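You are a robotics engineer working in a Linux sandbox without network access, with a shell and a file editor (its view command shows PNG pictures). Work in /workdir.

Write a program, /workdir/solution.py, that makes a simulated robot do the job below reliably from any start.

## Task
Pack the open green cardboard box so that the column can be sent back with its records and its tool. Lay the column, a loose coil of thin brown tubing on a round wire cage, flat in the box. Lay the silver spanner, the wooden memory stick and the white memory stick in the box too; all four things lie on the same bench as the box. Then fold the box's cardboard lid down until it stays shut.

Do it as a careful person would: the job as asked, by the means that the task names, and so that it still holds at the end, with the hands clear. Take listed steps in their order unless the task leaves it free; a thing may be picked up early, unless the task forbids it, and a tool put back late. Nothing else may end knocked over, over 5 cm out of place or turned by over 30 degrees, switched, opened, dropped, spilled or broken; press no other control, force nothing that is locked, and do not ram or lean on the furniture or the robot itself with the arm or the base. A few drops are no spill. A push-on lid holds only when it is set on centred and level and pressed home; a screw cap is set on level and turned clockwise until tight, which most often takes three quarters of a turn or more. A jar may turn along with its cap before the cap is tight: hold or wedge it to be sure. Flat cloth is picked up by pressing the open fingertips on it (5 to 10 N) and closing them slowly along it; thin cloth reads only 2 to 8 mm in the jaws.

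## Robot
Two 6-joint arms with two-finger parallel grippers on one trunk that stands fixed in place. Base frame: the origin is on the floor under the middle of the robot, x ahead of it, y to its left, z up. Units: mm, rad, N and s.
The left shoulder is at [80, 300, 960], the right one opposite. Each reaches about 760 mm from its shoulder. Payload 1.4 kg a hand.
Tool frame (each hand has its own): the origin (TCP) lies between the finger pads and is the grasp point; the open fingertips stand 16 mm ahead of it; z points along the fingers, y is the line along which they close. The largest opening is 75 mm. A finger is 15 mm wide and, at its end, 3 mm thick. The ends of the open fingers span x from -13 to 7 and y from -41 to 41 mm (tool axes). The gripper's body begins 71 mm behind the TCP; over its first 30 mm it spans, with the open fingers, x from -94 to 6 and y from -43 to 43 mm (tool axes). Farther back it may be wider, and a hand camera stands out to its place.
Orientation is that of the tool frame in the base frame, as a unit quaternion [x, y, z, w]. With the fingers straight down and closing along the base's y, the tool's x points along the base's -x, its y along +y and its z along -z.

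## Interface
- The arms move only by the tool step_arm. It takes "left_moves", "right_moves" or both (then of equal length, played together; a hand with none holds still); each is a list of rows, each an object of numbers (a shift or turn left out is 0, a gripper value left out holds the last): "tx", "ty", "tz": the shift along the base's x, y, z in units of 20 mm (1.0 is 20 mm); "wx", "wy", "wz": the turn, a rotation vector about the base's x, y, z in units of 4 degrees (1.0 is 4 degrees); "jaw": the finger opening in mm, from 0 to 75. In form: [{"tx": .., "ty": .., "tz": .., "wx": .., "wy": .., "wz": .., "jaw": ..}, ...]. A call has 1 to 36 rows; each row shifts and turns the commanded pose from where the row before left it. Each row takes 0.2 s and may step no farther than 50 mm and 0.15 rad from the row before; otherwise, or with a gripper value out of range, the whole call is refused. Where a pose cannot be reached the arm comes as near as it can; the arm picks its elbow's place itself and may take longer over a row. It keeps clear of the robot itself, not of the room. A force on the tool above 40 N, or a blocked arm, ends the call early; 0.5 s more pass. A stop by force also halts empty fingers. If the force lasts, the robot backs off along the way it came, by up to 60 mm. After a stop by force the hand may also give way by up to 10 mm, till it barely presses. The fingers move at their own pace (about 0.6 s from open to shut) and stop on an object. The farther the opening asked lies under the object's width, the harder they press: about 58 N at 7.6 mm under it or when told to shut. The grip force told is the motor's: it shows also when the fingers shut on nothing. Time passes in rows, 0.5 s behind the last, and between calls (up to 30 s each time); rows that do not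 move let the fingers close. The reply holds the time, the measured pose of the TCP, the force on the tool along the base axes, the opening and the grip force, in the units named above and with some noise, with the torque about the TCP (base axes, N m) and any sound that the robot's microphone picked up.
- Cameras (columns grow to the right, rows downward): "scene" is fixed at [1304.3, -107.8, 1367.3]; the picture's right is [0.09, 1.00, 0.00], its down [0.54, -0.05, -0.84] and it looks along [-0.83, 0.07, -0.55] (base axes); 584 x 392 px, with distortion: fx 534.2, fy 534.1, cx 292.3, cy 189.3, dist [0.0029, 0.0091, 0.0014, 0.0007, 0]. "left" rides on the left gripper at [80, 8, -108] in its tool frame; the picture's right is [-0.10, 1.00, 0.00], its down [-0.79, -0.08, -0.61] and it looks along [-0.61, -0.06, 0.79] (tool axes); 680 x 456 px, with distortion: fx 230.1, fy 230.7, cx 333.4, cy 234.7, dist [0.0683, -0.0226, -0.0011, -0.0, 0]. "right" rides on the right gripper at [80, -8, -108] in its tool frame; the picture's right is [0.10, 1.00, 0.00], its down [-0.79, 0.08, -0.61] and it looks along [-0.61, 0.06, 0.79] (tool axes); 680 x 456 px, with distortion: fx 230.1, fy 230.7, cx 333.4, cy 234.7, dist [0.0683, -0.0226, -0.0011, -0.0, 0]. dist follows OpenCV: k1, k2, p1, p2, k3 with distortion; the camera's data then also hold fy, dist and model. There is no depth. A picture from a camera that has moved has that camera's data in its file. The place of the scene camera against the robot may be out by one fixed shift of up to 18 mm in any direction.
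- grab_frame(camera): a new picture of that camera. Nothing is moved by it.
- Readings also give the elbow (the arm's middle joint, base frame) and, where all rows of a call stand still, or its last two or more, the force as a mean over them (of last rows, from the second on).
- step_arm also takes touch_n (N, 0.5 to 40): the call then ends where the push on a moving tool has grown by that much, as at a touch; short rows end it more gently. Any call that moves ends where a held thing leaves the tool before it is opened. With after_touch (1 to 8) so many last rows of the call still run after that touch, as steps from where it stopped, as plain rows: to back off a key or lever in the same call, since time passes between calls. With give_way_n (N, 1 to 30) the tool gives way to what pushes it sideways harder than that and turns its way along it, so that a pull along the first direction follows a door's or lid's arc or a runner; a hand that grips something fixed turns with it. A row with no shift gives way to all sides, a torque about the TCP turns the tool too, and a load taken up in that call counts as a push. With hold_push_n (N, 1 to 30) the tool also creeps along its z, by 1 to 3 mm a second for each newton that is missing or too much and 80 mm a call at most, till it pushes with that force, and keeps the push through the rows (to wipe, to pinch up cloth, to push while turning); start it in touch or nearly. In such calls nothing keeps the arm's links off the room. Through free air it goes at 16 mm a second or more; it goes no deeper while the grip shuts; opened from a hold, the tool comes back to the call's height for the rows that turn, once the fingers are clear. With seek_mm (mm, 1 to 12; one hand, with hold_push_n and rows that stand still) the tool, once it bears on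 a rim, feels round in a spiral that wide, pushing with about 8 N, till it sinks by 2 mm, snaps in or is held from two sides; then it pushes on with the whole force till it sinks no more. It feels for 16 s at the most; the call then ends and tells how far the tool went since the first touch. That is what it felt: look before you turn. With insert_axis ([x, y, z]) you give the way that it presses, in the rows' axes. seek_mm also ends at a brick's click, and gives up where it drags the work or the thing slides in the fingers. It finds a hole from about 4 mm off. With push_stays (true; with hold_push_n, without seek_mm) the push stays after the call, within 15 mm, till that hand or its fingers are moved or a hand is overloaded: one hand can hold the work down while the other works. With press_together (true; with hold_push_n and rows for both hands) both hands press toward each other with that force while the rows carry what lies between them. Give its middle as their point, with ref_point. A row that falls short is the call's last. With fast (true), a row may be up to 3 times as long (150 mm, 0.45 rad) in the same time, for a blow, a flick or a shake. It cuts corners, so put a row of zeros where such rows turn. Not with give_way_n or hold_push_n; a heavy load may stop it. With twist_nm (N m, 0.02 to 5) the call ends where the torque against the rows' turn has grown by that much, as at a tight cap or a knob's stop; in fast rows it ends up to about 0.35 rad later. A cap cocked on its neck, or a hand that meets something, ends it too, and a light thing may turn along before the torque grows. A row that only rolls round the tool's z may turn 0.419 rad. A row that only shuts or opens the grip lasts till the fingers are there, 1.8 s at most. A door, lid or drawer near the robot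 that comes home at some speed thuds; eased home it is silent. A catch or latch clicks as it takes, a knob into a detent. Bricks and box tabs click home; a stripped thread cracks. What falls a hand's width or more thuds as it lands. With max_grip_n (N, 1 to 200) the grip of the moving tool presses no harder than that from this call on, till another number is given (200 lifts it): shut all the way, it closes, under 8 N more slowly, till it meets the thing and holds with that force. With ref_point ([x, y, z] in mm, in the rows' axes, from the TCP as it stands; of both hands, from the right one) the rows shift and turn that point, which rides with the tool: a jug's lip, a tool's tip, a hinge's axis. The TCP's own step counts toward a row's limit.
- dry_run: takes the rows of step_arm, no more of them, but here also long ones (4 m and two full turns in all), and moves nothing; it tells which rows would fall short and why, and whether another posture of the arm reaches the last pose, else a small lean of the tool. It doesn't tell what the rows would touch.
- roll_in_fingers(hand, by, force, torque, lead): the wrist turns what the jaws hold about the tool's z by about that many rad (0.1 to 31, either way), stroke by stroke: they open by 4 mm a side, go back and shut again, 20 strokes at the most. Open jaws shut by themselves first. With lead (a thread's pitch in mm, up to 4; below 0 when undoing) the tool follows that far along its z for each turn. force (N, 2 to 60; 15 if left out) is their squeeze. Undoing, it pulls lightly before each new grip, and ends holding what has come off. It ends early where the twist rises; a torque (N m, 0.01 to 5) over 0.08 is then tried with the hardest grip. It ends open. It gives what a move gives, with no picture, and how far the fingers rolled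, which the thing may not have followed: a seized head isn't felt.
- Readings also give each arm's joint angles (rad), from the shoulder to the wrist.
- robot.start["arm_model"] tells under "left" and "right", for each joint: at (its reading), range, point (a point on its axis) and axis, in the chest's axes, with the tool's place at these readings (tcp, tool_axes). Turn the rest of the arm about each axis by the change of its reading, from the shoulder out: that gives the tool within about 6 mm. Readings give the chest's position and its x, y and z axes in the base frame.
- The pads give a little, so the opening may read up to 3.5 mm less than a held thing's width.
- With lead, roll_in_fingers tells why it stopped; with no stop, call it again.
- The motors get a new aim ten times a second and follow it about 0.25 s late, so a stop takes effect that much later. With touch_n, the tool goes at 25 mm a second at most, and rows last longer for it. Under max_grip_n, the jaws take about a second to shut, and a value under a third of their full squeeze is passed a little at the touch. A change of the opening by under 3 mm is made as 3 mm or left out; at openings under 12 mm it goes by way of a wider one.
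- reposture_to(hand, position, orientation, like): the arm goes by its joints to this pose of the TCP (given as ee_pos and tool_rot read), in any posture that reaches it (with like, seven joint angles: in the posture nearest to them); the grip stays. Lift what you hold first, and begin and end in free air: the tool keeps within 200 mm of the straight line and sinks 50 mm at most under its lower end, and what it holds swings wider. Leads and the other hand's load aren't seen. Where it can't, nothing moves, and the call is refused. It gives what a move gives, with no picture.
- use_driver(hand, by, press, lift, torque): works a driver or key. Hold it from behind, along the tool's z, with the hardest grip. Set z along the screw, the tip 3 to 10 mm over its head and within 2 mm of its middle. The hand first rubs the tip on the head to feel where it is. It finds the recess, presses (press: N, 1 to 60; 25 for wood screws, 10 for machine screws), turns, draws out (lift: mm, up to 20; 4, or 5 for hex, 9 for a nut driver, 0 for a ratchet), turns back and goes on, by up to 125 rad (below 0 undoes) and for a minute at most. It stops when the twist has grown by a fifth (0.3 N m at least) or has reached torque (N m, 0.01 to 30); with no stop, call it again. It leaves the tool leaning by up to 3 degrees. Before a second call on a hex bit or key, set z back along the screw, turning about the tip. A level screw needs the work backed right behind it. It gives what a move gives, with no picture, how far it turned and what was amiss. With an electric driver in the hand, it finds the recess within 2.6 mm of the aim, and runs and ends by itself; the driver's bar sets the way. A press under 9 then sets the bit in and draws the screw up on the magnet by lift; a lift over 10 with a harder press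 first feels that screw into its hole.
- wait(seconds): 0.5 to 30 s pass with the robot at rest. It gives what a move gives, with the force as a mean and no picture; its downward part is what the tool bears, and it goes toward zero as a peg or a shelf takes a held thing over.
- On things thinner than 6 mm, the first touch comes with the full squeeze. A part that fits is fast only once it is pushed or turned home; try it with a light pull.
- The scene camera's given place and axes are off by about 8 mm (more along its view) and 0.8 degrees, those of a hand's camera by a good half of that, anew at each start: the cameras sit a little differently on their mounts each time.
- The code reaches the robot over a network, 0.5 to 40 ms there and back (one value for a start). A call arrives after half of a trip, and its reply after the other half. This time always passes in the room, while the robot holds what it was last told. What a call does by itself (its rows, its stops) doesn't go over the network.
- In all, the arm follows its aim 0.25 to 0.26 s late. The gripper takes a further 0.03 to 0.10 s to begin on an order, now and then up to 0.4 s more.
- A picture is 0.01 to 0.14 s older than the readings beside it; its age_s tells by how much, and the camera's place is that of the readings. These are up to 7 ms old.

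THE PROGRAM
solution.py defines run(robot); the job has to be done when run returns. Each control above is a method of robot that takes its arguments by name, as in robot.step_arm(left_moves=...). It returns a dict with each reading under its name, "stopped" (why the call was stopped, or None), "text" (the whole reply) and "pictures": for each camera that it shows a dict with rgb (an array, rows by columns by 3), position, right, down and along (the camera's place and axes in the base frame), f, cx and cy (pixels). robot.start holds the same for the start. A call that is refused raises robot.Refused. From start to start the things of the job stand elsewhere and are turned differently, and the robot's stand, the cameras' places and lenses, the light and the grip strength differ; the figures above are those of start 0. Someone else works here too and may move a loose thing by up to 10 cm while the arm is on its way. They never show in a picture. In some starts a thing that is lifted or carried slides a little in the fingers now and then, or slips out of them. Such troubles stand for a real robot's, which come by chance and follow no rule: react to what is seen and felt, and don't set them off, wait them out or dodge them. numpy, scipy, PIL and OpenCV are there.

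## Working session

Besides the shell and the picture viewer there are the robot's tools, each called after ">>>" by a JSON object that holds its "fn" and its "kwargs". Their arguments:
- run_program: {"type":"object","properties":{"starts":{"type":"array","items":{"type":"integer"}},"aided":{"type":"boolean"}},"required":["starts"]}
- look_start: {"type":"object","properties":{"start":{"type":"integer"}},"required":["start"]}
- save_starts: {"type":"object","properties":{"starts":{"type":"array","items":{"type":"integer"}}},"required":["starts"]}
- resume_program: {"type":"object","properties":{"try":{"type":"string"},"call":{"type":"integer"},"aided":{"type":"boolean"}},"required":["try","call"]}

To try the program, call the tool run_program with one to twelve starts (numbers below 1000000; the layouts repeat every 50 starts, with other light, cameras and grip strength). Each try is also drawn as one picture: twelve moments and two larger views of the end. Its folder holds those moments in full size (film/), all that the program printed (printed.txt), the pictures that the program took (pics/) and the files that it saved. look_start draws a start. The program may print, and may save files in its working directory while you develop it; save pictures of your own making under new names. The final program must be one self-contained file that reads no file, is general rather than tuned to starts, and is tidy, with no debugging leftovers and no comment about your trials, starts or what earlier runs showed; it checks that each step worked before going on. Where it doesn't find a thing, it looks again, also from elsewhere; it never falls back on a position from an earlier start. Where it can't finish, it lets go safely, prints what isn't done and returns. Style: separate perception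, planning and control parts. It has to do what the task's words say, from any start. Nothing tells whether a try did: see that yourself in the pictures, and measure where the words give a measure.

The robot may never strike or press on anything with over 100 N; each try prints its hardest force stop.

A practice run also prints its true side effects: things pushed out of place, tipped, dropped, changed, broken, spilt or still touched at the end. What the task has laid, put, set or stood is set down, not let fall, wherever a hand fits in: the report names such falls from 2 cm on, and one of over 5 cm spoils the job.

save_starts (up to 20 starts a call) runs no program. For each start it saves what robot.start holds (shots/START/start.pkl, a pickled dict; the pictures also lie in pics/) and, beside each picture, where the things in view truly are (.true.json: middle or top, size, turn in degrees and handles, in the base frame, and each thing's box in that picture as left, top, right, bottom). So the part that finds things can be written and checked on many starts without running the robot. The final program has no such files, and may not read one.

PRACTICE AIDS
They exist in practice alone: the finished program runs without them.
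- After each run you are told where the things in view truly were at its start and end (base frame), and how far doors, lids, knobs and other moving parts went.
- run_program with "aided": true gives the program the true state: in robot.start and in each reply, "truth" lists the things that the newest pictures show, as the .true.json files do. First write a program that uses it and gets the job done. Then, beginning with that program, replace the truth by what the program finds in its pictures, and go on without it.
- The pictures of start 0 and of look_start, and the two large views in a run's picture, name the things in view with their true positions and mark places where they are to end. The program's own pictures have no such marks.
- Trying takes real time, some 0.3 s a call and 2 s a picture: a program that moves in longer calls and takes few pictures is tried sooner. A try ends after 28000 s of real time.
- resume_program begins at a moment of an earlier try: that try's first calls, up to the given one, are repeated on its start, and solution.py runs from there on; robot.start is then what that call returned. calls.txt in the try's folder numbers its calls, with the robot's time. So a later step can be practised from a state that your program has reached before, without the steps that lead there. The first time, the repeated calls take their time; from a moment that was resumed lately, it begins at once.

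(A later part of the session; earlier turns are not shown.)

```bash
cd /workdir; cat src/m_job.py
```

```text
# ======================================================================================
# The job
# ======================================================================================

ATTEMPTS = 6
GRIP_FORCE, EMPTY_JAW = 30.0, 1.2
MOVED_AT_MOST = 120.0                   # so far from where it was last seen is a thing looked for first
PLAIN_LIKENESS = 0.58                   # what is seen less plainly gets a close look before the box is moved for it
HOPELESS = 70.0                         # the cost of a stage from which on the hand does not fit in
SIDES, OTHER = {"left": 1, "right": -1}, {"left": "right", "right": "left"}
SEEK_ORDER = (COLUMN, WOODEN_STICK, SPANNER, WHITE_STICK)       # the plainest first: what is known is not mistaken
LOOKOUTS = ((420, 130), (620, 330), (400, 400), (680, 130), (560, 500))     # x, and y toward the hand's side
WHOLE_HAND = np.array([(-10, 0, -15, 45), (-44, 0, -80, 65), (-44, 0, -150, 45), (70, 0, -114, 35)], float)


class Unfinished(Exception):
    """The job cannot be finished."""


class Job:
    def __init__(self, robot):
        self.rng = np.random.default_rng(0)
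        self.link, self.eyes = Link(robot), Eyes(robot.start)
        self.arms = {hand: Arm(hand, self.link, self.eyes.calibration) for hand in HANDS}
        self.front = 500.0                      # the x of the bench's edge; beyond the hands until it is seen
        self.things, self.loads = {}, {}        # things that lie somewhere, by kind; things that are held, by hand
        self.mistaken = []                      # things that a close look did not find
        self.left_in_box = {}                   # for kinds that left the fingers in the box: whether they were set down
        self.handled = []                       # poses that the box may have come to since a hand last handled it
        self.way_home = np.zeros(4)             # what has to be added to the box's pose to undo its slides
        self.to_do = [f"the {kind.name} is not in the box" for kind in KINDS] + ["the lid is not shut"]
        self.remarks = []

    def run(self):
        self.persist(self.survey)
        for kind in KINDS[1:]:
            if kind not in self.things or self.things[kind].likeness < PLAIN_LIKENESS:
                self.persist(self.locate, kind)
        for kind in KINDS:
            self.persist(self.pack, kind)
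            self.to_do.pop(0)
        self.persist(self.put_box_back)
        self.persist(self.shut_lid)
        self.to_do.pop(0)

    def give_up(self):
        """Leaves nothing in the hands, the box in its place and the arms out of the way."""
        for step in (self.put_load_back, self.put_box_back):
            with suppress(Unfinished):
                self.persist(step)
        self.recover()

    def persist(self, step, *arguments):
        for _ in range(ATTEMPTS):
            try:
                return step(*arguments)
            except (Setback, ValueError) as setback:        # the latter from a fit or a plan that had nothing to go on
                reason = str(setback)
                print("Setback:", reason)
                self.recover()
        raise Unfinished(reason)

    # ---- what is where

    @property
    def box(self):
        return self.eyes.box

    @property
    def kinematics(self):
        return {hand: arm.kinematics for hand, arm in self.arms.items()}

    @property
    def world(self):
        return World(self.box, list(self.things.values()), self.front, Box(*astuple(self.box) + self.way_home))

    def body(self, hand, *jaws):
        other, load = self.arms[OTHER[hand]], self.loads.get(hand)
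        other_balls = arm_balls(other.kinematics, other.angles, WHOLE_HAND)
        return Body(self.arms[hand].kinematics, self.world, jaws, load and load.balls, other_balls)

    def view(self, camera, picture=None):
        loads = {hand: load.balls for hand, load in self.loads.items()}
        return self.eyes.view(camera, picture or self.link.picture(camera), self.link.reading, loads)

    def look_at_scene(self):
        """A view from the fixed camera, by which the box is followed."""
        view, before = self.view("scene"), self.world
        if not self.eyes.track_box(view, self.handled):
            raise Setback("the box is not to be seen")
        if self.handled:
            self.way_home[:3] += np.subtract(astuple(before.box), astuple(self.box))[:3]
        self.things, self.handled = {thing.kind: thing for thing in before.with_box(self.box).things}, []
        return view

    def look_from(self, hand):
        view = self.view(hand)
        self.eyes.follow_box(view)
        return view

    def spot(self, kind, views, area):
        """Looks for a thing in views; whether it was found."""
        world = self.world.without(kind)
        world.things += [thing for thing in self.mistaken if thing.kind is kind]
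        thing = find_thing(kind, views, world, area, self.rng)
        if thing is not None:
            self.things[kind] = thing
        return thing is not None

    def spot_near(self, kind, views, reach):
        return self.spot(kind, views, around(self.things[kind].centre, reach + kind.size[0] / 2))

    def survey(self):
        """Finds the box, learns from it how the arms and cameras truly stand, and finds the things."""
        views, first = [self.view(hand) for hand in HANDS], {hand: arm.angles for hand, arm in self.arms.items()}
        for hand in HANDS:
            self.park(hand)
        views.insert(0, self.look_at_scene())
        for view in views[1:]:
            self.eyes.follow_box(view)
        self.front = bench_front(views, self.box)
        for hand, arm in self.arms.items():
            earlier = [first[hand]]
            while len(earlier) < 3 or (len(earlier) < 6 and self.eyes.calibration.doubt(hand, arm.read_angles) > 2.5):
                points = self.box.world(corners(*[(-half, half) for half in BOX_HALF], [RIM_Z + 8]))
                views.append(self.peer(hand, points, 330, 30 * DEG, earlier=earlier))
                earlier.append(arm.angles)
            self.park(hand)
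        views[0] = self.look_at_scene()
        for view in views:
            view.pose = self.eyes.calibration.camera_pose(view)
        self.front = bench_front(views, self.box)
        for kind in SEEK_ORDER:
            self.spot(kind, views, work_area(self.front))

    def peer(self, hand, points, distance, steepness=55 * DEG, near=None, earlier=()):
        """Brings a hand's camera to where it sees the points, and gives its view."""
        arm, calibration = self.arms[hand], self.eyes.calibration
        self.park(OTHER[hand])
        mount, near = calibration.mount(hand, calibration.mean), arm.angles if near is None else near
        goal = plan_look(self.body(hand, WIDE_OPEN), mount, points, distance, steepness, near, earlier, self.rng)
        self.travel(hand, goal, WIDE_OPEN)
        self.look_at_scene()
        return self.look_from(hand)

    def inspect(self, kind, reach, hand=None, near=None):
        """Whether a close look, or one from another side, finds a thing within reach of where it should be."""
        thing, earlier = self.things[kind], []
        hand = hand or ("left" if thing.centre[1] > 0 else "right")
        points = thing_balls(kind)[:, :3] @ thing.frame[1].T + thing.centre + 5 * UP
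        for distance in (170, 220):
            view = self.peer(hand, points, distance + kind.size[0] / 3, near=near, earlier=earlier)
            if self.spot_near(kind, [view], reach):
                return True
            earlier.append(self.arms[hand].angles)
        self.mistaken.append(self.things.pop(kind))
        return False

    def seek(self, kind):
        """Whether a thing is found: near where it was, else anywhere on the bench, else by a look from other places."""
        views = [self.look_at_scene()] + [self.look_from(hand) for hand in HANDS]
        known = [each for each in SEEK_ORDER if each in self.things]
        loose = [each for each in known if each is kind or not self.box.holds(self.things[each].centre)]
        seen = [each for each in loose if self.spot_near(each, views, MOVED_AT_MOST)]
        if kind in seen or (kind in known and self.inspect(kind, MOVED_AT_MOST)):
            return True
        if self.spot(kind, views, work_area(self.front)):
            return True
        for hand in sorted(HANDS, reverse=kind is not COLUMN):
            for x, y in ((self.box.x, self.box.y * SIDES[hand]), *LOOKOUTS):
                points = corners((x - 50, x + 50), np.array([y - 50, y + 50]) * SIDES[hand], [FLOOR_Z + 5])
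                if self.spot(kind, [self.peer(hand, points, 260)], work_area(self.front)):
                    return True
        self.mistaken.clear()
        return False

    def locate(self, kind):
        """Makes sure where a thing lies, so that neither a hand nor the box runs into it."""
        if not (self.seek(kind) and self.inspect(kind, 40)):
            raise Setback(f"the {kind.name} is not to be found")

    # ---- moving about

    def travel(self, hand, goal, jaw=None, halt=False):
        """Brings an arm to joint angles, or with halt to the last roomy place before them; jaw is set on the way."""
        arm = self.arms[hand]
        body = self.body(hand, arm.jaw, jaw or arm.jaw)
        path = plan_path(body, arm.goal, goal, self.rng)
        if path is None:
            raise Setback(f"there is no free way for the {hand} arm")
        path = resample(path, 5)[1:]
        gaps = body.clearance(path)
        if halt:
            roomy = (gaps >= min(gaps.max(), 28)) & (arm.kinematics.forward(path)[0][:, 2] > RIM_Z - 10)
            path, gaps = (values[:np.flatnonzero(roomy).max(initial=0) + 1] for values in (path, gaps))
        jaws = None if jaw is None else np.where(np.arange(len(path)) < np.argmax(np.minimum(gaps, 50)), arm.jaw, jaw)
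        arm.follow(path, np.clip(0.55 * ndimage.minimum_filter1d(gaps, 5), SLOW, FAST), jaws)

    def reach(self, hand, pose, jaw=None, halt=False):
        """Brings a hand to a pose, with the other one out of its way."""
        self.park(OTHER[hand])
        goal, room = self.arms[hand].kinematics.solve(*pose)
        if room < -0.02:
            raise Setback(f"a place is out of the {hand} arm's reach")
        self.travel(hand, goal, jaw, halt)

    def approach(self, hand, pose, jaw=None):
        """Brings a hand near to a pose at the box, makes sure that the box has stayed, and gives the views."""
        before = self.box
        self.reach(hand, pose, jaw, halt=True)
        views = [self.look_at_scene(), self.look_from(hand)]
        if np.any(np.abs(np.subtract(astuple(before), astuple(self.box))) > [12, 12, 4 * DEG, 5 * DEG]):
            raise Setback("the box has been moved")
        return views

    def park(self, hand):
        arm, side = self.arms[hand], SIDES[hand]
        goal = arm.kinematics.inverse(np.array([340.0, 450 * side, 970]), tool_rotation(-0.35 * side, 0.25))[0]
        if sweep(goal - arm.goal) > 60:
            self.travel(hand, goal, None if hand in self.loads else WIDE_OPEN)

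    def recover(self):
        """After a setback: notes what has left the fingers, and gets the empty hands out of the way."""
        for hand, arm in self.arms.items():
            with suppress(Setback):
                if hand in self.loads:
                    arm.grip(GRIP_FORCE)        # fingers that have just lost their load are still shutting
                    if arm.jaw < EMPTY_JAW:
                        self.release(hand)
                if arm.pose[0][2] < FLOOR_Z + CAGE_HEIGHT + 2 * FINGER_TIP:
                    arm.glide(hover(arm.goal_pose))
                if hand not in self.loads:
                    self.park(hand)

    # ---- the things

    def pack(self, kind):
        """Gets a thing to lie in the box, from wherever it is. One that fell in is laid anew if it can be taken."""
        if not self.loads:
            if not self.seek(kind):
                if kind in self.left_in_box:
                    return self.remarks.append(f"The {kind.name} went into the box, but it is hidden there.")
                raise Setback(f"the {kind.name} is not to be found")
            inside = self.box.holds(self.things[kind].centre)
            if inside and self.left_in_box.get(kind):
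                return self.check_packed(kind)
            self.check_open()
            if (inside or self.things[kind].likeness < PLAIN_LIKENESS) and not self.inspect(kind, 40):
                raise Setback(f"the {kind.name} is not where it was seen")
            slots = column_slots(self.kinematics, self.world, self.rng) if kind is COLUMN else {None: 0}
            stage = plan_stage(self.kinematics, self.world, kind, slots, self.rng)
            if inside and stage.cost > HOPELESS:
                return self.remarks.append(f"The {kind.name} fell into the box and lies where no hand fits in.")
            if stage.box.lid > self.box.lid + 5 * DEG:
                self.swing_lid(stage.box.lid)
            self.slide_box(stage.box)
            self.pick(stage.hand, kind, stage.slot)
        hand, = self.loads
        self.lay(hand)
        return self.check_packed(kind, hand)

    def check_open(self):
        if self.box.shut:
            raise Unfinished("the lid has fallen shut")

    def check_packed(self, kind, hand=None):
        if not (self.inspect(kind, 40, hand) and self.box.holds(self.things[kind].centre)):
            raise Setback(f"the {kind.name} is not seen lying in the box")

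    def release(self, hand, set_down=False):
        """Opens the fingers, and takes their load to lie below where it last was."""
        arm, load = self.arms[hand], self.loads.pop(hand)
        centre, rot = chained(arm.pose, load.hold)
        inside = self.box.holds(centre)
        centre[2] = (FLOOR_Z if inside else BENCH_Z) + load.kind.size[2] / 2
        self.things[load.kind] = Thing(load.kind, centre, np.arctan2(rot[1, 0], rot[0, 0]))
        self.left_in_box.pop(load.kind, None)
        if inside:
            self.left_in_box[load.kind] = set_down
        arm.open(min(max(arm.jaw, load.kind.grip_width) + RELEASE, WIDE_OPEN))

    def aim_at(self, hand, kind, slot):
        """Brings the open hand over a thing and makes sure that it still lies there; gives the plan for it."""
        kinematics = self.arms[hand].kinematics
        plan = first = plan_transfer(kinematics, self.world, kind, self.rng, slot)
        for again in (False, True):
            before = self.things[kind]
            if not self.inspect(kind, 110, hand, kinematics.inverse(*hover(grasp_pose(before, plan.grasp)[0], 2))[0]):
                raise Setback(f"the {kind.name} is not where it was seen")
            thing = self.things[kind]
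            plan = plan_transfer(kinematics, self.world, kind, self.rng, slot, plan)
            if plan.cost > first.cost + 15:
                raise Setback(f"the {kind.name} lies less handily than it did")
            self.reach(hand, hover(grasp_pose(thing, plan.grasp)[0]), grasp_opening(thing, plan.grasp))
            views = [self.look_at_scene(), self.look_from(hand)]
            error = misplacement(thing, views, self.world.without(kind), self.rng)
            if error is not None:
                across = turn(2, plan.grasp[0] - grasp_skew(thing, plan.grasp))[:, 1]   # this is seen best from here
                self.things[kind] = replace(thing, centre=thing.centre + across * (across @ error))
            if error is not None or (again and np.linalg.norm(thing.centre - before.centre) < 10):
                return plan
        raise Setback(f"the {kind.name} keeps being moved")

    def pick(self, hand, kind, slot):
        arm, plan = self.arms[hand], self.aim_at(hand, kind, slot)
        pose, hold = grasp_pose(self.things[kind], plan.grasp)
        arm.glide(hover(pose))
        if kind is COLUMN:
            arm.glide(pose)
            arm.settle()
        else:
            arm.touch_down(pose, 6)
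        arm.grip(GRIP_FORCE)
        if arm.jaw < EMPTY_JAW:
            raise Setback(f"the fingers have missed the {kind.name}")
        self.loads[hand] = Load(kind, hold, pose, plan.lay, slot)
        del self.things[kind]
        if not 0.7 * kind.grip_width < arm.jaw < kind.grip_width + 5:
            self.release(hand)
            raise Setback(f"the fingers have not got a good hold of the {kind.name}")
        arm.glide(hover(pose), 8)
        self.check_grip(hand)

    def check_grip(self, hand):
        if self.arms[hand].jaw < EMPTY_JAW:
            raise Setback(f"the {self.loads[hand].kind.name} has slipped out")

    def lay(self, hand):
        arm, load = self.arms[hand], self.loads[hand]
        self.look_at_scene()
        self.check_open()
        load.lay = plan_lay(arm.kinematics, self.world, load, self.rng)
        views = self.approach(hand, hover(lay_pose(self.box, load.kind, load.hold, load.lay)[0]))
        self.check_grip(hand)
        if load.kind is COLUMN:
            load.hold = column_hold(views, arm.pose, load.hold)
            load.lay = plan_lay(arm.kinematics, self.world, load, self.rng)
        load.tried += (load.lay,)
        self.set_down(hand, lay_pose(self.box, load.kind, load.hold, load.lay)[0])

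    def set_down(self, hand, pose):
        arm = self.arms[hand]
        self.reach(hand, hover(pose))
        self.check_grip(hand)
        arm.touch_down(pose, 3)
        self.release(hand, set_down=arm.jaw > EMPTY_JAW)
        arm.glide(hover(pose))

    def put_load_back(self):
        for hand, load in list(self.loads.items()):
            self.set_down(hand, load.source)

    # ---- the box and its lid

    def slide_box(self, goal):
        if np.hypot(goal.x - self.box.x, goal.y - self.box.y) > 15 or abs(goal.yaw - self.box.yaw) > 5 * DEG:
            for leg in plan_legs(self.kinematics, self.world, goal, self.rng)[0]:
                self.slide_leg(*leg)

    def slide_leg(self, hand, grip, goal):
        arm, before = self.arms[hand], self.box
        self.approach(hand, chained(self.box.frame, grip), SLIDE_OPENING)
        self.reach(hand, chained(self.box.frame, grip), SLIDE_OPENING)
        arm.settle()
        try:
            arm.grip(GRIP_FORCE)
            frames = [between(self.box, goal, share).frame for share in np.linspace(0, 1, 30)[1:]]
            arm.follow(arm.kinematics.inverse(*chained(tuple(map(np.array, zip(*frames))), grip))[0], SLOW)
            arm.settle()
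        finally:
            arm.open(SLIDE_OPENING)
            self.handled = [between(before, replace(goal, lid=before.lid), share) for share in (1, 0.5, 0)]
            self.look_at_scene()
        if np.hypot(goal.x - self.box.x, goal.y - self.box.y) > 30 or abs(goal.yaw - self.box.yaw) > 12 * DEG:
            raise Setback("the box has not come along")

    def put_box_back(self):
        for _ in range(3):
            self.look_at_scene()
            if np.hypot(*self.way_home[:2]) < 30 and abs(self.way_home[2]) < 15 * DEG:
                return
            self.slide_box(self.world.home)
        raise Setback("the box does not go back to its place")

    def swing_lid(self, angle):
        before = self.box
        plans = {hand: plan_swing(arm.kinematics, self.world, angle, self.rng) for hand, arm in self.arms.items()}
        hand = min(plans, key=lambda each: plans[each][1])
        arm, choice = self.arms[hand], plans[hand][0]
        _, pose, jaw = swing_steps(self.box, angle, choice, 2)[0]
        self.approach(hand, backed_off(pose), jaw)
        _, poses, jaws = zip(*swing_steps(self.box, angle, choice, 40))
        self.reach(hand, backed_off(poses[0]), jaw)
        try:
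            arm.glide(poses[0])
            arm.follow(arm.kinematics.inverse(*map(np.array, zip(*poses)))[0], 9, jaws)
            arm.settle()
        finally:
            arm.glide(backed_off(arm.goal_pose))
            self.handled = [replace(before, lid=angle if angle > before.lid else 0), before]
            self.look_at_scene()
        if abs(self.box.lid - angle) > 12 * DEG:
            raise Setback("the lid has not come along")

    def shut_lid(self):
        self.look_at_scene()
        if not self.box.shut:
            self.swing_lid(LID_LET_GO)
        for hand in HANDS:
            self.park(hand)
        self.look_at_scene()
        if self.box.lid > 4 * DEG:
            raise Setback("the lid stands ajar")


def run(robot):
    job = Job(robot)
    try:
        job.run()
        print("The box is packed and shut.", *job.remarks)
    except Unfinished as reason:
        job.give_up()
        print(f"Not finished, as {reason}:", "; ".join(job.to_do))
```

```bash
cd /workdir; cat src/k_control.py; sed -n 86,100p runs/040_start185/trace.txt | cut -c1-220; sed -n 100,114p runs/040_start185/calls.txt | cut -c1-250; ls runs/040_start185 runs/040_start185/pics | head -40
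```

```text
# ======================================================================================
# Control
# ======================================================================================

TRAIL = np.array([0.15, 0.8, 0.45, 0.33, 0.3, 0.3]) * DEG       # how far a moving joint trails its aim
ROW_KEYS, ROW_UNITS = ("tx", "ty", "tz", "wx", "wy", "wz"), np.repeat([20.0, 4 * DEG], 3)
ROW_LIMITS, CALL_ROWS = (48.0, 0.145), 36
SLOW, FAST = 6.0, 28.0                                          # mm a row
HELD_UP = 24.0                                                  # so far off its path, the hand has met something


class Setback(Exception):
    """A step did not work; it may at another try."""


class Link:
    """The robot and its latest reading."""

    def __init__(self, robot):
        self.robot, self.reading = robot, robot.start

    def picture(self, camera):
        return self.robot.grab_frame(camera=camera)["pictures"][camera]

    def step(self, hand, rows, **options):
        """Plays rows; gives the reason why they were stopped, or None."""
        try:
            self.reading = self.robot.step_arm(**{hand + "_moves": rows}, **options)
        except self.robot.Refused as refusal:
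            raise Setback(f"a move was refused: {refusal}") from refusal
        return self.reading["stopped"]

    def fell_short(self, hand):
        """Whether a row of the last call fell short; no later row has then been played."""
        return f"{hand} hand out of reach" in self.reading["text"]


class Arm:
    """Moves one arm along paths of true joint angles, and makes up for the lag of its soft joints."""

    def __init__(self, hand, link, calibration):
        self.hand, self.link, self.calibration = hand, link, calibration
        self.nominal = calibration.nominal[hand]
        self.start_anew()

    def start_anew(self):
        self.aim = read_pose(self.link.reading, self.hand)      # the pose that the robot has been told
        self.wanted = self.read_angles                          # the read angles that this is meant to bring
        self.way, self.bias = np.zeros(6), np.zeros(6)          # each joint's last direction, and its lasting error
        self.came_from = self.read_angles                       # the read angles before the last move

    @property
    def read_angles(self):
        return self.nominal.inverse(*read_pose(self.link.reading, self.hand))[0]

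    @property
    def angles(self):
        return self.read_angles + self.calibration.offsets(self.hand)

    @property
    def kinematics(self):
        return self.calibration.kinematics(self.hand)

    @property
    def pose(self):
        return self.kinematics.forward(self.angles)

    @property
    def goal(self):
        return self.wanted + self.calibration.offsets(self.hand)

    @property
    def goal_pose(self):
        return self.kinematics.forward(self.goal)

    @property
    def jaw(self):
        return self.link.reading[self.hand + "_gripper_width"]

    @property
    def miss(self):
        """From where the TCP should be to where it is."""
        return self.nominal.forward(self.read_angles)[0] - self.nominal.forward(self.wanted)[0]

    def play(self, rows, **options):
        """Whether the robot could do what the rows ask."""
        stopped = self.link.step(self.hand, rows, **options)
        if stopped:
            self.start_anew()
            raise Setback(f"the {self.hand} arm was {stopped}")
        return not self.link.fell_short(self.hand)

    def send(self, path, jaws=None):
        """Plays a row for each of the path's points; a row that would be too long is split."""
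        rows, aim, way, wanted = [], self.aim, self.way, self.wanted
        self.came_from = self.read_angles
        for k, q in enumerate(path - self.calibration.offsets(self.hand)):
            way, wanted = np.clip(way + (q - wanted) / TRAIL, -1, 1), q
            lead = np.clip(q + way * TRAIL + self.bias, self.nominal.low + 0.01, self.nominal.high - 0.01)
            p, rot = self.nominal.forward(lead)
            step = np.array([p - aim[0], log_rot(rot @ aim[1].T)])
            parts = int(np.max(np.linalg.norm(step, axis=1) / ROW_LIMITS)) + 1
            row = dict(zip(ROW_KEYS, (step.ravel() / ROW_UNITS / parts).tolist()))
            rows += [row if jaws is None else dict(row, jaw=float(np.clip(jaws[k], 0, WIDE_OPEN)))] * parts
            aim = p, rot
        for first in range(0, len(rows), CALL_ROWS):
            if not self.play(rows[first:first + CALL_ROWS]):
                self.start_anew()
                raise Setback(f"the {self.hand} arm has fallen short")
        self.aim, self.way, self.wanted = aim, way, wanted

    def correct(self):
        """Leads each joint against its error. Unless it has just overshot, that goes first into taking up its play."""
        change = 0.6 * (self.wanted - self.read_angles)
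        overshot = (self.read_angles - self.came_from) * np.sign(change) < -0.1 * DEG
        way = np.where(overshot, self.way, np.clip(self.way + change / TRAIL, -1, 1))
        self.way, self.bias = way, np.clip(self.bias + change - (way - self.way) * TRAIL, -2 * DEG, 2 * DEG)

    def relent(self):
        """Takes the aim back to where the hand is. If that moves the hand on, it was the reckoned aim that was off."""
        self.wanted, self.way, self.bias = self.read_angles, np.zeros(6), np.zeros(6)
        self.send(self.goal[None])
        if np.linalg.norm(self.miss) > HELD_UP / 2:
            self.start_anew()

    def follow(self, path, pace, jaws=None, correcting=True):
        """Follows a path at a pace given for each point; the slower it goes, the more often it is corrected."""
        path = np.vstack([self.goal, path])
        pace = np.broadcast_to(pace, len(path) - 1)
        p, rot = self.kinematics.forward(path)
        shifts = np.linalg.norm(np.diff(p, axis=0), axis=1)
        turns = np.linalg.norm(log_rot(rot[1:] @ transposed(rot[:-1])), axis=1)
        time = np.r_[0, np.cumsum(np.maximum(shifts / pace, turns / np.minimum(pace / 160, 0.1)) + 1e-6)]      # in rows
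        at = np.linspace(0, time[-1], int(time[-1]) + 2)[1:]
        points = np.column_stack([np.interp(at, time, joint) for joint in path.T])
        calls = np.cumsum(1 / np.interp(np.interp(at, time[1:], pace), (SLOW, 14, 22), (3, 5, 34))).astype(int)
        for call in np.unique(calls):
            self.send(points[calls == call], None if jaws is None else np.interp(at[calls == call], time[1:], jaws))
            if correcting and np.linalg.norm(self.miss) > HELD_UP:
                self.relent()
                raise Setback(f"the {self.hand} arm is held up")
            if correcting:
                self.correct()

    def glide(self, pose, pace=SLOW, correcting=True):
        """Moves the TCP along a straight line."""
        p, rot = self.goal_pose
        shares = np.linspace(0, 1, 21)[1:, None]
        path, room = self.kinematics.solve(p + shares * (pose[0] - p), exp_rot(shares * log_rot(pose[1] @ rot.T)) @ rot)
        if room.min() < -0.03:
            raise Setback(f"a place is out of the {self.hand} arm's reach")
        self.follow(path, pace, correcting=correcting)

    def settle(self, within=2.0):
        for _ in range(4):
            if np.linalg.norm(self.miss) > within:
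                self.send(self.goal[None])
                self.correct()

    def touch_down(self, pose, beyond):
        """Comes to a pose at which the hand or its load meets the ground, and leans on that a little."""
        self.glide((pose[0] + 7 * way_out(pose[1]), pose[1]))
        self.settle()
        self.glide(pose, 4, correcting=False)
        self.glide((pose[0] - beyond * UP, pose[1]), 4, correcting=False)
        if self.miss[2] > beyond + 1.5:                         # friction may hold it above the ground
            self.glide((pose[0] - (beyond + 4) * UP, pose[1]), 4, correcting=False)

    def open(self, opening, **options):
        """Sets the opening. Where the wrist is twisted off its aim, the robot gives that twist up meanwhile."""
        if not self.play([{"jaw": float(opening)}], **options):
            self.aim = self.aim[0], read_pose(self.link.reading, self.hand)[1]

    def grip(self, force):
        self.open(0, max_grip_n=force)


[  164 c99 p38]    plan_transfer 1+2 grasp [80.6 10.5 -0.2] 0.43 lay [-84.8 -20.7] [-87.1  -0.5  -0.6]
[  169 c100 p38]    travel right p [ 548.2 -353.   808.3] miss [1.8 0.9 1.4] F [-3.5, 0.9, 0.2] jaw 37.7 clear 39 6s
[  169 c102 p40]    fit right BAD n0 0.00 s0 err [-1.1  3.3  0.4  0.1] off [-0.   0.1  0.1 -4.3  1.7  2. ] doubt 1.9
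[  169 c102 p40]    is_there [ 1.9 -4.8 -0. ]
[  173 c105 p40]    settle right p [ 549.2 -354.2  773. ] miss [ 0.1 -1.4 -0.7] F [-2.7, -0.2, 1.4] jaw 37.7
[  174 c107 p40]    touch_down right p [ 548.2 -353.5  765.6] miss [-0.9 -1.   4.8] F [-4.7, 0.6, 5.4] jaw 37.7
[  177 c108 p40]    open right p [ 545.3 -352.9  765.7] miss [-3.8 -0.5  5. ] F [3.4, 0.3, 4.2] jaw 9.9
[  177 c108 p40]    grip right p [ 545.3 -352.9  765.7] miss [-3.8 -0.5  5. ] F [3.4, 0.3, 4.2] jaw 9.9
[  180 c110 p40] SETBACK the right arm was stopped in row 3 (right hand): the held thing left the tool; the commanded pose is now the measured one
[  180 c110 p40] recover
[  180 c111 p40]    open right p [ 551.  -354.   808.1] miss [-0.   0.1  0.1] F [-0.3, 0.0, -0.4] jaw 0.0
[  180 c111 p40]    grip right p [ 551.  -354.   808.1] miss [-0.   0.1  0.1] F [-0.3, 0.0, -0.4] jaw 0.0
[  181 c112 p40]    open right p [ 551.  -353.8  808.1] miss [-0.   0.3  0.1] F [-0.2, -0.7, 0.0] jaw 24.1
[  188 c116 p40]    travel right p [ 340.5 -450.2  972.8] miss [ 0.5 -0.2  2.6] F [1.4, -0.6, -0.8] jaw 74.8 clear 104 4s
[  188 c116 p40] pack spanner
100 169.3 s step_arm
101 169.3 s grab_frame
102 169.4 s grab_frame
103 170.4 s step_arm
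104 171.3 s step_arm
105 172.6 s step_arm
106 173.6 s step_arm
107 174.5 s step_arm
108 176.6 s step_arm
109 177.8 s step_arm
110 179.6 s step_arm
111 180.4 s step_arm
112 181.3 s step_arm
113 182.2 s step_arm
114 183.6 s step_arm
runs/040_start185:
calls.txt
film
film.png
log.pkl
paths.pkl
pics
printed.txt
solution.py
trace.txt

runs/040_start185/pics:
000_left.json
000_left.png
000_right.json
000_right.png
000_scene.json
000_scene.png
001_left.json
001_left.png
002_right.json
002_right.png
005_scene.json
005_scene.png
008_scene.json
008_scene.png
009_left.json
009_left.png
012_scene.json
012_scene.png
013_left.json
013_left.png
017_scene.json
017_scene.png
018_right.json
018_right.png
020_scene.json
020_scene.png
021_right.json
021_right.png
```

```bash
cd /workdir; cat src/g_grasp.py; cat dev/dbg.py
```

```text
# ======================================================================================
# Planning: how to take a thing and where to lay it
# ======================================================================================

HOVER = 40.0                            # the last stretch to a thing or to the floor is straight
RELEASE = 14.0                          # by so much the fingers open to let go
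PINCH = np.array([1.0, 0.0, 12.0])      # where the fingertips meet a flat thing, in the tool frame


def shortfall(value, wanted):
    """A cost that is 0 from the wanted value on, 30 at zero, and steep below."""
    return 30 * (np.maximum(wanted - value, 0) / wanted) ** 2 + 30 * np.maximum(-value, 0) / wanted


def tip_depth(rot, jaw):
    """How far the lowest corner of the fingertips is below the TCP."""
    return np.max(-rot[..., 2, :] @ corners((-5, 6), (-jaw / 2 - 2, jaw / 2 + 2), (FINGER_TIP,)).T, -1)


def way_out(rot):
    """The direction in which the hand comes to a place and leaves it."""
    return unit(UP - 0.35 * rot[..., 2])


def pose_cost(kinematics, world, poses, jaw, ground, budget):
    """The cost of being near joint limits and obstacles in poses (position, rotation) of shape (k, n, ...)."""
    q, room = kinematics.solve(*poses)
    cost = shortfall(room.min(0), 0.25)
    worth = cost < budget
    centres, radii = arm_balls(kinematics, q[:, worth], hand_balls(np.broadcast_to(jaw, cost.shape)[worth]))
    above = np.where(radii > 8, centres[..., 2] - ground, np.inf)
    gaps = np.minimum(world_gaps(world, centres, radii), above + 4 - radii)
    cost[worth] += shortfall(gaps.min((0, 2)), 20)
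    cost[~worth] += 150
    return cost


def hover(pose, share=1.0):
    return pose[0] + share * HOVER * way_out(pose[1]), pose[1]


def with_hover(p, rot):
    return np.array([p, hover((p, rot))[0]]), np.array([rot, rot])


def grasp_pose(thing, choice):
    """Choices (heading, pitch, roll, offset) as tool poses, and the thing's pose in the tool frame after the grip."""
    heading, pitch, roll, offset = np.moveaxis(choice, -1, 0)
    kind, rot = thing.kind, tool_rotation(heading, pitch, roll)
    level = transposed(tool_rotation(0.0, pitch))
    if kind is COLUMN:
        to_wall = np.where(offset < 0, -1, 1)[..., None] * np.array([0, (CAGE_INNER + CAGE_OUTER) / 2, 0]) + 2 * UP
        hold = -rotate(level, to_wall), level @ turn(2, thing.yaw - heading)
        return (thing.centre + rotate(turn(2, heading), to_wall), rot), hold
    along = (kind.grip_at + kind.grip_range * offset)[..., None] * np.array([1.0, 0, 0])
    p = thing.centre + along @ thing.frame[1].T - rot @ PINCH
    p[..., 2] = thing.ground + tip_depth(rot, kind.grip_width)
    to_pinch = (p + rot @ PINCH - thing.centre) * UP + along
    squared = level @ turn(2, np.pi * (np.cos(heading - thing.yaw) < 0))
    return (p, rot), (PINCH - rotate(squared, to_pinch), squared)


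def grasp_skew(thing, choice):
    """By how much the closing fingers have to turn the thing."""
    return wrap(2 * (choice[..., 0] - thing.yaw)) / 2 * (thing.kind is not COLUMN)


def grasp_opening(thing, choice):
    """Wider for a skew grasp, and narrower on the box's floor, where there is little room."""
    in_box = thing.ground > BENCH_Z + CARD / 2
    return np.minimum(thing.kind.opening - 10 * in_box + 36 * grasp_skew(thing, choice) ** 2, WIDE_OPEN)


def grasp_cost(kinematics, world, thing, choice):
    heading, pitch, roll, offset = choice.T
    kind, pose, opening = thing.kind, grasp_pose(thing, choice)[0], grasp_opening(thing, choice)
    if kind is COLUMN:
        from_tag = np.abs(wrap(heading + np.where(offset < 0, -1, 1) * np.pi / 2 - thing.yaw))
        cost = (roll / DEG) ** 2 / 3 + (pitch / DEG - 15) ** 2 / 400 + shortfall(from_tag - 45 * DEG, 25 * DEG)
    else:
        skew, apart = grasp_skew(thing, choice) / DEG, opening[:, None] * pose[1][..., 1]
        cost = skew ** 2 / 150 + (skew / 32) ** 4 + (pitch / DEG - 5) ** 2 / 250 + 6 * offset ** 2
        cost += 12 * (apart[:, 2] / kind.grip_height) ** 2      # the higher finger may pass over the thing
        for side in (0.5, -0.5):                                # a finger beyond the bench's edge may catch on it
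            tip = pose[0] + FINGER_TIP * pose[1][..., 2] + side * apart
            beyond = ramp(tip[:, 0], world.front + 8, world.front + 2)
            cost += beyond * shortfall(np.maximum(2 * side * apart[:, 2], 0), 5)
    return cost + pose_cost(kinematics, world, with_hover(*pose), opening, thing.ground, 60 - cost)


def lay_pose(box, kind, hold, choice):
    """Choices (x, y, heading, pitch, roll) as tool poses at which the thing or a finger meets the box's floor.

    Pitch and roll are the thing's. Also returns the thing's poses, and how far its centre has yet to settle."""
    x, y, heading, pitch, roll = np.moveaxis(choice, -1, 0)
    thing_rot = turn(2, heading) @ turn(0, roll) @ turn(1, pitch)
    rot = thing_rot @ transposed(hold[1])
    slope = np.abs(thing_rot[..., 2, :]) * kind.size / 2
    centre = box.world(np.stack([x, y, 0 * x], -1))
    thing_depth = slope[..., 2] + (np.hypot if kind is COLUMN else np.add)(slope[..., 0], slope[..., 1])
    finger_depth = tip_depth(rot, kind.grip_width) + rotate(rot, hold[0])[..., 2]
    centre[..., 2] = FLOOR_Z + np.maximum(thing_depth, finger_depth)
    return (centre - rotate(rot, hold[0]), rot), (centre, thing_rot), centre[..., 2] - FLOOR_Z - kind.size[2] / 2


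def lay_cost(kinematics, world, kind, hold, choice):
    pose, (centre, thing_rot), settle = lay_pose(world.box, kind, hold, choice)
    cost = 0.3 * settle + settle ** 2 / (60 if kind is COLUMN else 25) + (choice[:, 3:] ** 2).sum(1) * 20
    balls = thing_balls(kind)[::2 if kind is COLUMN else 1]
    points = balls[:, :3] @ transposed(thing_rot) + centre[:, None]
    gaps = (BOX_HALF - CARD - np.abs(world.box.local(points)[..., :2])).min(-1) - balls[:, 3]
    for other in world.things:
        tall = replace(other, centre=other.centre + 50 * UP)
        gaps = np.minimum(gaps, THING_SCALE * (thing_distance(tall, points) - balls[:, 3]))
    cost += shortfall(gaps.min(1), 14) + np.maximum(gaps.mean(1) - 14, 0) / 20       # packed close, things leave room
    return cost + pose_cost(kinematics, world, with_hover(*pose), kind.grip_width + RELEASE, FLOOR_Z, 70 - cost)


def lay_bounds(kind, slot=None):
    span = BOX_HALF - CARD - min(kind.size[:2]) / 2
    low, high = [*-span, -np.pi, -0.45, -0.6], [*span, np.pi, 0.45, 0.6]
    if slot is not None:
        low[0], high[0] = np.array(slot) * span[0]
    return low, high


GRASP_BOUNDS = [-np.pi, -25 * DEG, -25 * DEG, -1], [np.pi, 55 * DEG, 25 * DEG, 1]


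def best_grasps(kinematics, world, thing, rng):
    """Some good grasps, and the cost of the best."""
    grasps = rng.uniform(*GRASP_BOUNDS, (4000, 4))
    grasps[:, 2] *= rng.random(len(grasps))
    costs = grasp_cost(kinematics, world, thing, grasps)
    return grasps[np.argsort(costs)[:60]], costs.min()


@dataclass
class Transfer:
    grasp: np.ndarray
    lay: np.ndarray
    grasp_cost: float
    lay_cost: float

    @property
    def cost(self):
        return self.grasp_cost + self.lay_cost


def plan_transfer(kinematics, world, kind, rng, slot=None, seed=None):
    """A grasp and a place on the box's floor that suit each other; slot bounds the place along the box (-1 to 1)."""
    thing, world = world.thing(kind), world.without(kind)

    def costs(choice):
        grasp, lay = choice[:, :4], choice[:, 4:]
        hold = grasp_pose(thing, grasp)[1]
        return grasp_cost(kinematics, world, thing, grasp), lay_cost(kinematics, world, kind, hold, lay)

    low, high = (a + b for a, b in zip(GRASP_BOUNDS, lay_bounds(kind, slot)))
    grasps = best_grasps(kinematics, world, thing, rng)[0]
    lays = rng.uniform(low[4:], high[4:], (12000, 5))
    lays[:, 3:] *= rng.random((len(lays), 1))
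    starts = np.hstack([grasps[rng.integers(len(grasps), size=len(lays))], lays])
    if seed is not None:
        starts[0] = np.r_[seed.grasp, seed.lay]
    best = refine(lambda choice: sum(costs(choice)), starts, low, high, rng)[0]
    return Transfer(best[:4], best[4:], *(float(part[0]) for part in costs(best[None])))


@dataclass
class Load:
    """What a hand holds, its pose in the tool frame, the tool's pose when it was taken, and where it is to be laid."""
    kind: Kind
    hold: tuple
    source: tuple
    lay: np.ndarray
    slot: tuple
    tried: tuple = ()                   # lays that have not worked

    @property
    def balls(self):
        balls = thing_balls(self.kind)
        return np.column_stack([balls[:, :3] @ self.hold[1].T + self.hold[0], balls[:, 3]])


def plan_lay(kinematics, world, load, rng):
    """Where and how to lay a load: as was planned if that is still good."""
    def cost(choice):
        shunned = sum(np.exp(-np.sum(((choice - lay) / [25, 25, 0.4, 0.2, 0.2]) ** 2, 1)) for lay in load.tried)
        return lay_cost(kinematics, world, load.kind, load.hold, choice) + 10 * shunned

    low, high = lay_bounds(load.kind, load.slot)
    lays = rng.uniform(low, high, (6000, 5))
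    lays[:, 3:] *= rng.random((len(lays), 1))
    best, least = refine(cost, np.vstack([load.lay, lays]), low, high, rng)
    return best if least < cost(load.lay[None])[0] - 1.5 else load.lay




# ---- development tracing
import pickle, time, traceback
np.set_printoptions(precision=1, suppress=True, linewidth=220)
NAMES = {COLUMN: 'capillary column', SPANNER: '10 mm spanner', WOODEN_STICK: 'wooden memory stick', WHITE_STICK: 'white memory stick'}
D = type('D', (), dict(th={}, job=None, log=[], npic=0, ncall=0, fresh=set()))
def note(r):
    for t in r.get('truth') or []:
        n = t['name'] + ('T' if 'top' in t else ''); D.th[n] = t
def tbox():
    l, b = D.th.get('column box lid'), D.th.get('column box')
    if l is None or b is None: return None
    return Box(b['centre'][0], b['centre'][1], b['yaw'] * DEG, l['now'] * DEG)
def tt(kind):
    t = D.th.get(NAMES[kind])
    return t and Thing(kind, np.array(t['centre'], float), (t['yaw'] + (0 if 'spanner' in t['name'] else 90)) * DEG)
def P(*a): print(f"[{D.job.link.reading['t']:5.0f} c{D.ncall} p{D.npic}]", *a, file=open('trace.txt', 'a'))
def _picture(self, camera):
    r = self.robot.grab_frame(camera=camera); note(r); D.npic += 1; D.ncall += 1
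    D.log.append((camera, r['pictures'][camera], {k: v for k, v in self.reading.items() if k not in ('pictures', 'text', 'truth', 'arm_model')},
                  dict(D.th), D.job.eyes.calibration.mean.copy(), D.job.eyes.calibration.cov.copy(), dict(D.job.loads), dict(D.job.things)))
    return r['pictures'][camera]
Link.picture = _picture
_step = Link.step
def step(self, hand, rows, **o):
    D.ncall += 1
    s = _step(self, hand, rows, **o)
    if self.reading.get('heard'): P('HEARD', self.reading['heard'])
    if 'short' in self.reading['text']: P('SHORT', [l for l in self.reading['text'].split('\n') if 'short' in l])
    return s
Link.step = step
_settle = Eyes.settle
def settle(self, view, fit):
    ok = _settle(self, view, fit); b, t = self.box, tbox()
    e = '' if t is None else np.array([b.x - t.x, b.y - t.y, wrap(b.yaw - t.yaw) / DEG, (b.lid - t.lid) / DEG])
    x = '' if view.camera == 'scene' else f'off {self.calibration.offsets(view.camera) / DEG} doubt {self.calibration.doubt(view.camera, view.angles[view.camera]):.1f}'
    if view.camera != 'scene' or not ok or fit.surprise > 12: P(f'   fit {view.camera} {"ok " if ok else "BAD"} n{fit.count} {fit.share:.2f} s{fit.surprise:.0f} err', e, x)
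    return ok
Eyes.settle = settle
_find_thing = find_thing
def find_thing(kind, views, world, area, rng):
    th = _find_thing(kind, views, world, area, rng); t, tb = tt(kind), tbox(); e = ''
    if th is not None and t is not None and tb is not None:
        e = f'err {(th.centre - world.box.world(tb.local(t.centre)))[:2]} yaw {wrap(th.yaw - t.yaw) / DEG:.0f}'
    P(f'   spot {kind.name} {[v.camera[0] for v in views]} {th.likeness if th else 0:.2f}', None if th is None else th.centre[:2], e)
    return th
_misplacement = misplacement
def misplacement(*a):
    r = _misplacement(*a); P('   is_there', r); return r
def traced(cls, name, after=None):
    f = getattr(cls, name)
    def g(self, *a, **k):
        if not after: P(name, *[x.name if isinstance(x, Kind) else (np.array([x.x, x.y, x.yaw / DEG, x.lid / DEG]) if isinstance(x, Box) else x) for x in a if not isinstance(x, (np.ndarray, list)) and not (isinstance(x, tuple) and isinstance(x[0], np.ndarray))])
        r = f(self, *a, **k)
        if after: P('  ', name, after(self))
        return r
    setattr(cls, name, g)
for n in ('survey', 'pack', 'pick', 'lay', 'slide_leg', 'swing_lid', 'recover', 'shut_lid'): traced(Job, n)
def st(a): return f"{a.hand} p {a.pose[0]} miss {a.miss} F {a.link.reading[a.hand + '_ft_force']} jaw {a.jaw}"
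for n in ('touch_down', 'grip', 'open', 'settle'): traced(Arm, n, st)
_correct = Arm.correct
def correct(self):
    if np.linalg.norm(self.miss) > 10: P('   BIGMISS', st(self))
    _correct(self)
Arm.correct = correct
_travel = Job.travel
def travel(self, hand, goal, jaw=None, halt=False):
    t0 = self.link.reading['t']; _travel(self, hand, goal, jaw, halt); a = self.arms[hand]
    P(f'   travel {st(a)} clear {self.body(hand, a.jaw).clearance(a.angles):.0f} {self.link.reading["t"] - t0:.0f}s')
Job.travel = travel
_pt = plan_transfer
_ps = plan_stage
def show(name, fmt):
    f = globals()[name]
    def g(*a, **k):
        import sys
        r = f(*a, **k)
        if sys._getframe(1).f_code.co_name in ('pack', 'aim_at', 'lay', 'slide_box', 'swing_lid', '<dictcomp>'): P('  ', name, fmt(r))
        return r
    globals()[name] = g
show('plan_transfer', lambda r: f'{r.grasp_cost:.0f}+{r.lay_cost:.0f} grasp {r.grasp[:3] / DEG} {r.grasp[3]:.2f} lay {r.lay[:2]} {r.lay[2:] / DEG}')
show('plan_stage', lambda r: f'{r.hand} {r.slot} {r.cost:.0f}')
show('plan_legs', lambda r: f'{r[1]:.0f} {[(l[0], l[1][0]) for l in r[0]]}')
show('plan_swing', lambda r: f'{r[1]:.0f} {np.round(r[0], 2).tolist()}')
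show('plan_lay', lambda r: f'{r[:2]} {r[2:] / DEG}')
_Job_init = Job.__init__
_persist = Job.persist
_sb = Setback.__init__
Setback.__init__ = lambda self, m: (P('SETBACK', m), _sb(self, m))[1]
def init(self, robot):
    note(robot.start); _Job_init(self, robot); D.job = self
Job.__init__ = init
_run = run
def run(robot):
    t0 = time.time()
    try: _run(robot)
    except Exception: P(traceback.format_exc()); print('CRASH', traceback.format_exc()[-300:])
    for e in D.log: e[1]['rgb'] = cv2.imencode('.png', np.ascontiguousarray(e[1]['rgb']))[1]
    def plain(o): return {(k.name if isinstance(k, Kind) else k): ((v.kind.name, v.hold) if isinstance(v, Load) else (v.centre, v.yaw)) for k, v in o.items()}
    pickle.dump(([(*e[:6], plain(e[6]), plain(e[7])) for e in D.log], robot.start), open('log.pkl', 'wb'))
    P(f'real {time.time() - t0:.0f}s cpu {time.process_time():.0f}s')
_plan_path = plan_path
D.paths = []
def plan_path(body, start, goal, rng):
    t0 = time.process_time(); p = _plan_path(body, start, goal, rng); w = body.world
    D.paths.append((dict(body.kinematics.__dict__), astuple(w.box), [(t.kind.name, t.centre, t.yaw) for t in w.things], w.front, body.balls, body.other_arm, start, goal, p, D.ncall))
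    pickle.dump(D.paths, open('paths.pkl', 'wb'))
    if p is not None:
        q = resample(p, 5); g = body.clearance(q); mid = g[20:-20].min(initial=99)
        if g.min() < 12 or time.process_time() - t0 > 4: P(f'   PATH ends {g[0]:.0f} {g[-1]:.0f} min {g.min():.0f} mid {mid:.0f} len {len(q) * 5} cpu {time.process_time() - t0:.1f}')
    return p
```

```bash
cd /workdir; cp solution.py /tmp/solution_dbg.py; cat > solution.py <<'E'
def run(robot):
    def show(r): print(r['t'], r['right_ee_pos'], r['right_ft_force'], r['right_gripper_width'], r['right_grasp_force'], r['stopped'])
    show(robot.start)
    show(robot.step_arm(right_moves=[{'jaw': 0}], max_grip_n=30))
    robot.grab_frame(camera='right')
    for k in range(4):
        r = robot.step_arm(right_moves=[{'tz': 0.35}] * 3); show(r)
        t = robot.grab_frame(camera='right')['truth']
        print([(x['centre'], x['yaw']) for x in t if 'spanner' in x['name']])
E
```

```text
(no output)
```

>>> {"fn": "resume_program", "kwargs": {"try": "040_start185", "call": 107, "aided": true}}

```text
start 185: the program ran to its end; ended at 182 s after 10 calls; force stops 0; side effects: none; picture: runs/041_start185/film.png
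truly, at the start (base frame, mm): capillary column middle [556.0, 350.0, 767.0], turned -123.0 degrees; column box top [568.0, -3.0, 753.0], turned 2.0 degrees; wooden memory stick middle [401.0, -183.0, 755.0], turned -10.0 degrees; white memory stick middle [400.0, -309.0, 754.0], turned -23.0 degrees; 10 mm spanner middle [534.0, -255.0, 753.0], turned -96.0 degrees; column box lid middle [565.0, 86.0, 955.0], turned to 79.9 degrees (shut 0.0, open 100.0); column box middle [568.0, -3.0, 799.0], turned 2.0 degrees; headspace cap middle [805.0, -260.0, 821.0], turned -90.0 degrees; headspace cap middle [805.0, -364.0, 821.0], turned -90.0 degrees; headspace cap middle [813.0, -312.0, 821.0], turned -90.0 degrees; headspace vial middle [805.0, -260.0, 787.0], turned -90.0 degrees; headspace vial middle [805.0, -364.0, 787.0], turned -90.0 degrees; headspace vial middle [813.0, -312.0, 787.0], turned -90.0 degrees; vial cap middle [804.0, -200.0, 782.0], turned -90.0 degrees
truly, at the end (base frame, mm): capillary column middle [601.0, -7.0, 771.0], turned -116.0 degrees; column box top [567.0, -4.0, 753.0], turned 1.0 degrees; wooden memory stick middle [401.0, -183.0, 755.0], turned -10.0 degrees; white memory stick middle [400.0, -309.0, 754.0], turned -23.0 degrees; 10 mm spanner middle [545.0, -350.0, 753.0], turned -96.0 degrees; column box lid middle [564.0, 108.0, 957.0], turned to 92.3 degrees (shut 0.0, open 100.0); headspace cap middle [805.0, -364.0, 821.0], turned -90.0 degrees; headspace vial middle [805.0, -364.0, 787.0], turned -90.0 degrees; headspace cap middle [813.0, -312.0, 821.0], turned -90.0 degrees; headspace vial middle [813.0, -312.0, 787.0], turned -90.0 degrees; headspace cap middle [805.0, -260.0, 821.0], turned -90.0 degrees; headspace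 vial middle [805.0, -260.0, 787.0], turned -90.0 degrees; lab beaker middle [815.0, -450.0, 797.0], turned -90.0 degrees; vial cap middle [804.0, -200.0, 782.0], turned -90.0 degrees; sample vial middle [804.0, -200.0, 768.0], turned -90.0 degrees; vial cap middle [804.0, -143.0, 782.0], turned -90.0 degrees
truly, parts that move: column box lid turns from 0 (shut) to 100 (open) degrees: 79.9 at the start, 79.9 to 92.3 on the way, 92.3 at the end
174.5 [552.4, -352.1, 764.2] [-4.7, 0.2, 4.7] 37.7 0.2 None
176.6 [549.4, -351.6, 764.3] [3.7, -0.6, 3.8] 9.9 32.1 None
178.0 [546.7, -351.9, 765.0] [-2.9, -0.7, -0.2] 9.9 31.0 None
[([545.0, -343.0, 753.0], -99.0)]
179.2 [546.7, -350.3, 782.5] [3.6, -0.1, -2.6] 9.9 31.4 None
[([544.0, -343.0, 770.0], -99.0)]
180.9 [546.8, -351.3, 806.4] [-4.9, 0.5, 0.6] 0.0 13.3 stopped in row 3 (right hand): the held thing left the tool; the commanded pose is now the measured one
[([545.0, -350.0, 753.0], -96.0)]
182.1 [544.3, -350.6, 818.5] [4.9, 0.2, -1.1] 0.0 13.2 None
[([545.0, -350.0, 753.0], -96.0)]
```

```bash
cd /workdir; sed -i 's/max_grip_n=30/max_grip_n=200/' solution.py
```

```text
(no output)
```

>>> {"fn": "resume_program", "kwargs": {"try": "040_start185", "call": 107, "aided": true}}

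```text
start 185: the program ran to its end; ended at 180 s after 10 calls; force stops 0; side effects: spanner is still touched; picture: runs/042_start185/film.png
truly, at the start (base frame, mm): capillary column middle [556.0, 350.0, 767.0], turned -123.0 degrees; column box top [568.0, -3.0, 753.0], turned 2.0 degrees; wooden memory stick middle [401.0, -183.0, 755.0], turned -10.0 degrees; white memory stick middle [400.0, -309.0, 754.0], turned -23.0 degrees; 10 mm spanner middle [534.0, -255.0, 753.0], turned -96.0 degrees; column box lid middle [565.0, 86.0, 955.0], turned to 79.9 degrees (shut 0.0, open 100.0); column box middle [568.0, -3.0, 799.0], turned 2.0 degrees; headspace cap middle [805.0, -260.0, 821.0], turned -90.0 degrees; headspace cap middle [805.0, -364.0, 821.0], turned -90.0 degrees; headspace cap middle [813.0, -312.0, 821.0], turned -90.0 degrees; headspace vial middle [805.0, -260.0, 787.0], turned -90.0 degrees; headspace vial middle [805.0, -364.0, 787.0], turned -90.0 degrees; headspace vial middle [813.0, -312.0, 787.0], turned -90.0 degrees; vial cap middle [804.0, -200.0, 782.0], turned -90.0 degrees
truly, at the end (base frame, mm): capillary column middle [601.0, -7.0, 771.0], turned -116.0 degrees; column box top [567.0, -4.0, 753.0], turned 1.0 degrees; wooden memory stick middle [401.0, -183.0, 755.0], turned -10.0 degrees; white memory stick middle [400.0, -309.0, 754.0], turned -23.0 degrees; 10 mm spanner middle [542.0, -343.0, 814.0], turned -99.0 degrees; column box lid middle [564.0, 108.0, 957.0], turned to 92.3 degrees (shut 0.0, open 100.0); headspace cap middle [805.0, -364.0, 821.0], turned -90.0 degrees; headspace vial middle [805.0, -364.0, 787.0], turned -90.0 degrees; headspace cap middle [813.0, -312.0,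 821.0], turned -90.0 degrees; headspace vial middle [813.0, -312.0, 787.0], turned -90.0 degrees; headspace cap middle [805.0, -260.0, 821.0], turned -90.0 degrees; headspace vial middle [805.0, -260.0, 787.0], turned -90.0 degrees; lab beaker middle [815.0, -450.0, 797.0], turned -90.0 degrees; vial cap middle [804.0, -200.0, 782.0], turned -90.0 degrees; sample vial middle [804.0, -200.0, 768.0], turned -90.0 degrees; vial cap middle [804.0, -143.0, 782.0], turned -90.0 degrees
truly, parts that move: column box lid turns from 0 (shut) to 100 (open) degrees: 79.9 at the start, 79.9 to 92.3 on the way, 92.3 at the end
174.5 [552.4, -352.1, 764.2] [-4.7, 0.2, 4.7] 37.7 0.2 None
175.6 [550.6, -352.0, 764.3] [-4.1, 0.3, 3.1] 9.9 58.5 None
176.9 [546.6, -350.6, 767.0] [12.1, -2.9, -1.4] 9.9 57.5 None
[([544.0, -343.0, 754.0], -99.0)]
178.1 [545.8, -350.7, 781.1] [0.8, 0.4, -2.4] 9.9 57.9 None
[([543.0, -343.0, 769.0], -99.0)]
179.3 [545.9, -350.1, 801.7] [0.0, -0.8, -2.6] 9.9 57.7 None
[([542.0, -343.0, 789.0], -99.0)]
180.4 [547.3, -350.5, 827.4] [1.4, -0.1, -2.2] 9.9 58.3 None
[([542.0, -343.0, 814.0], -99.0)]
```

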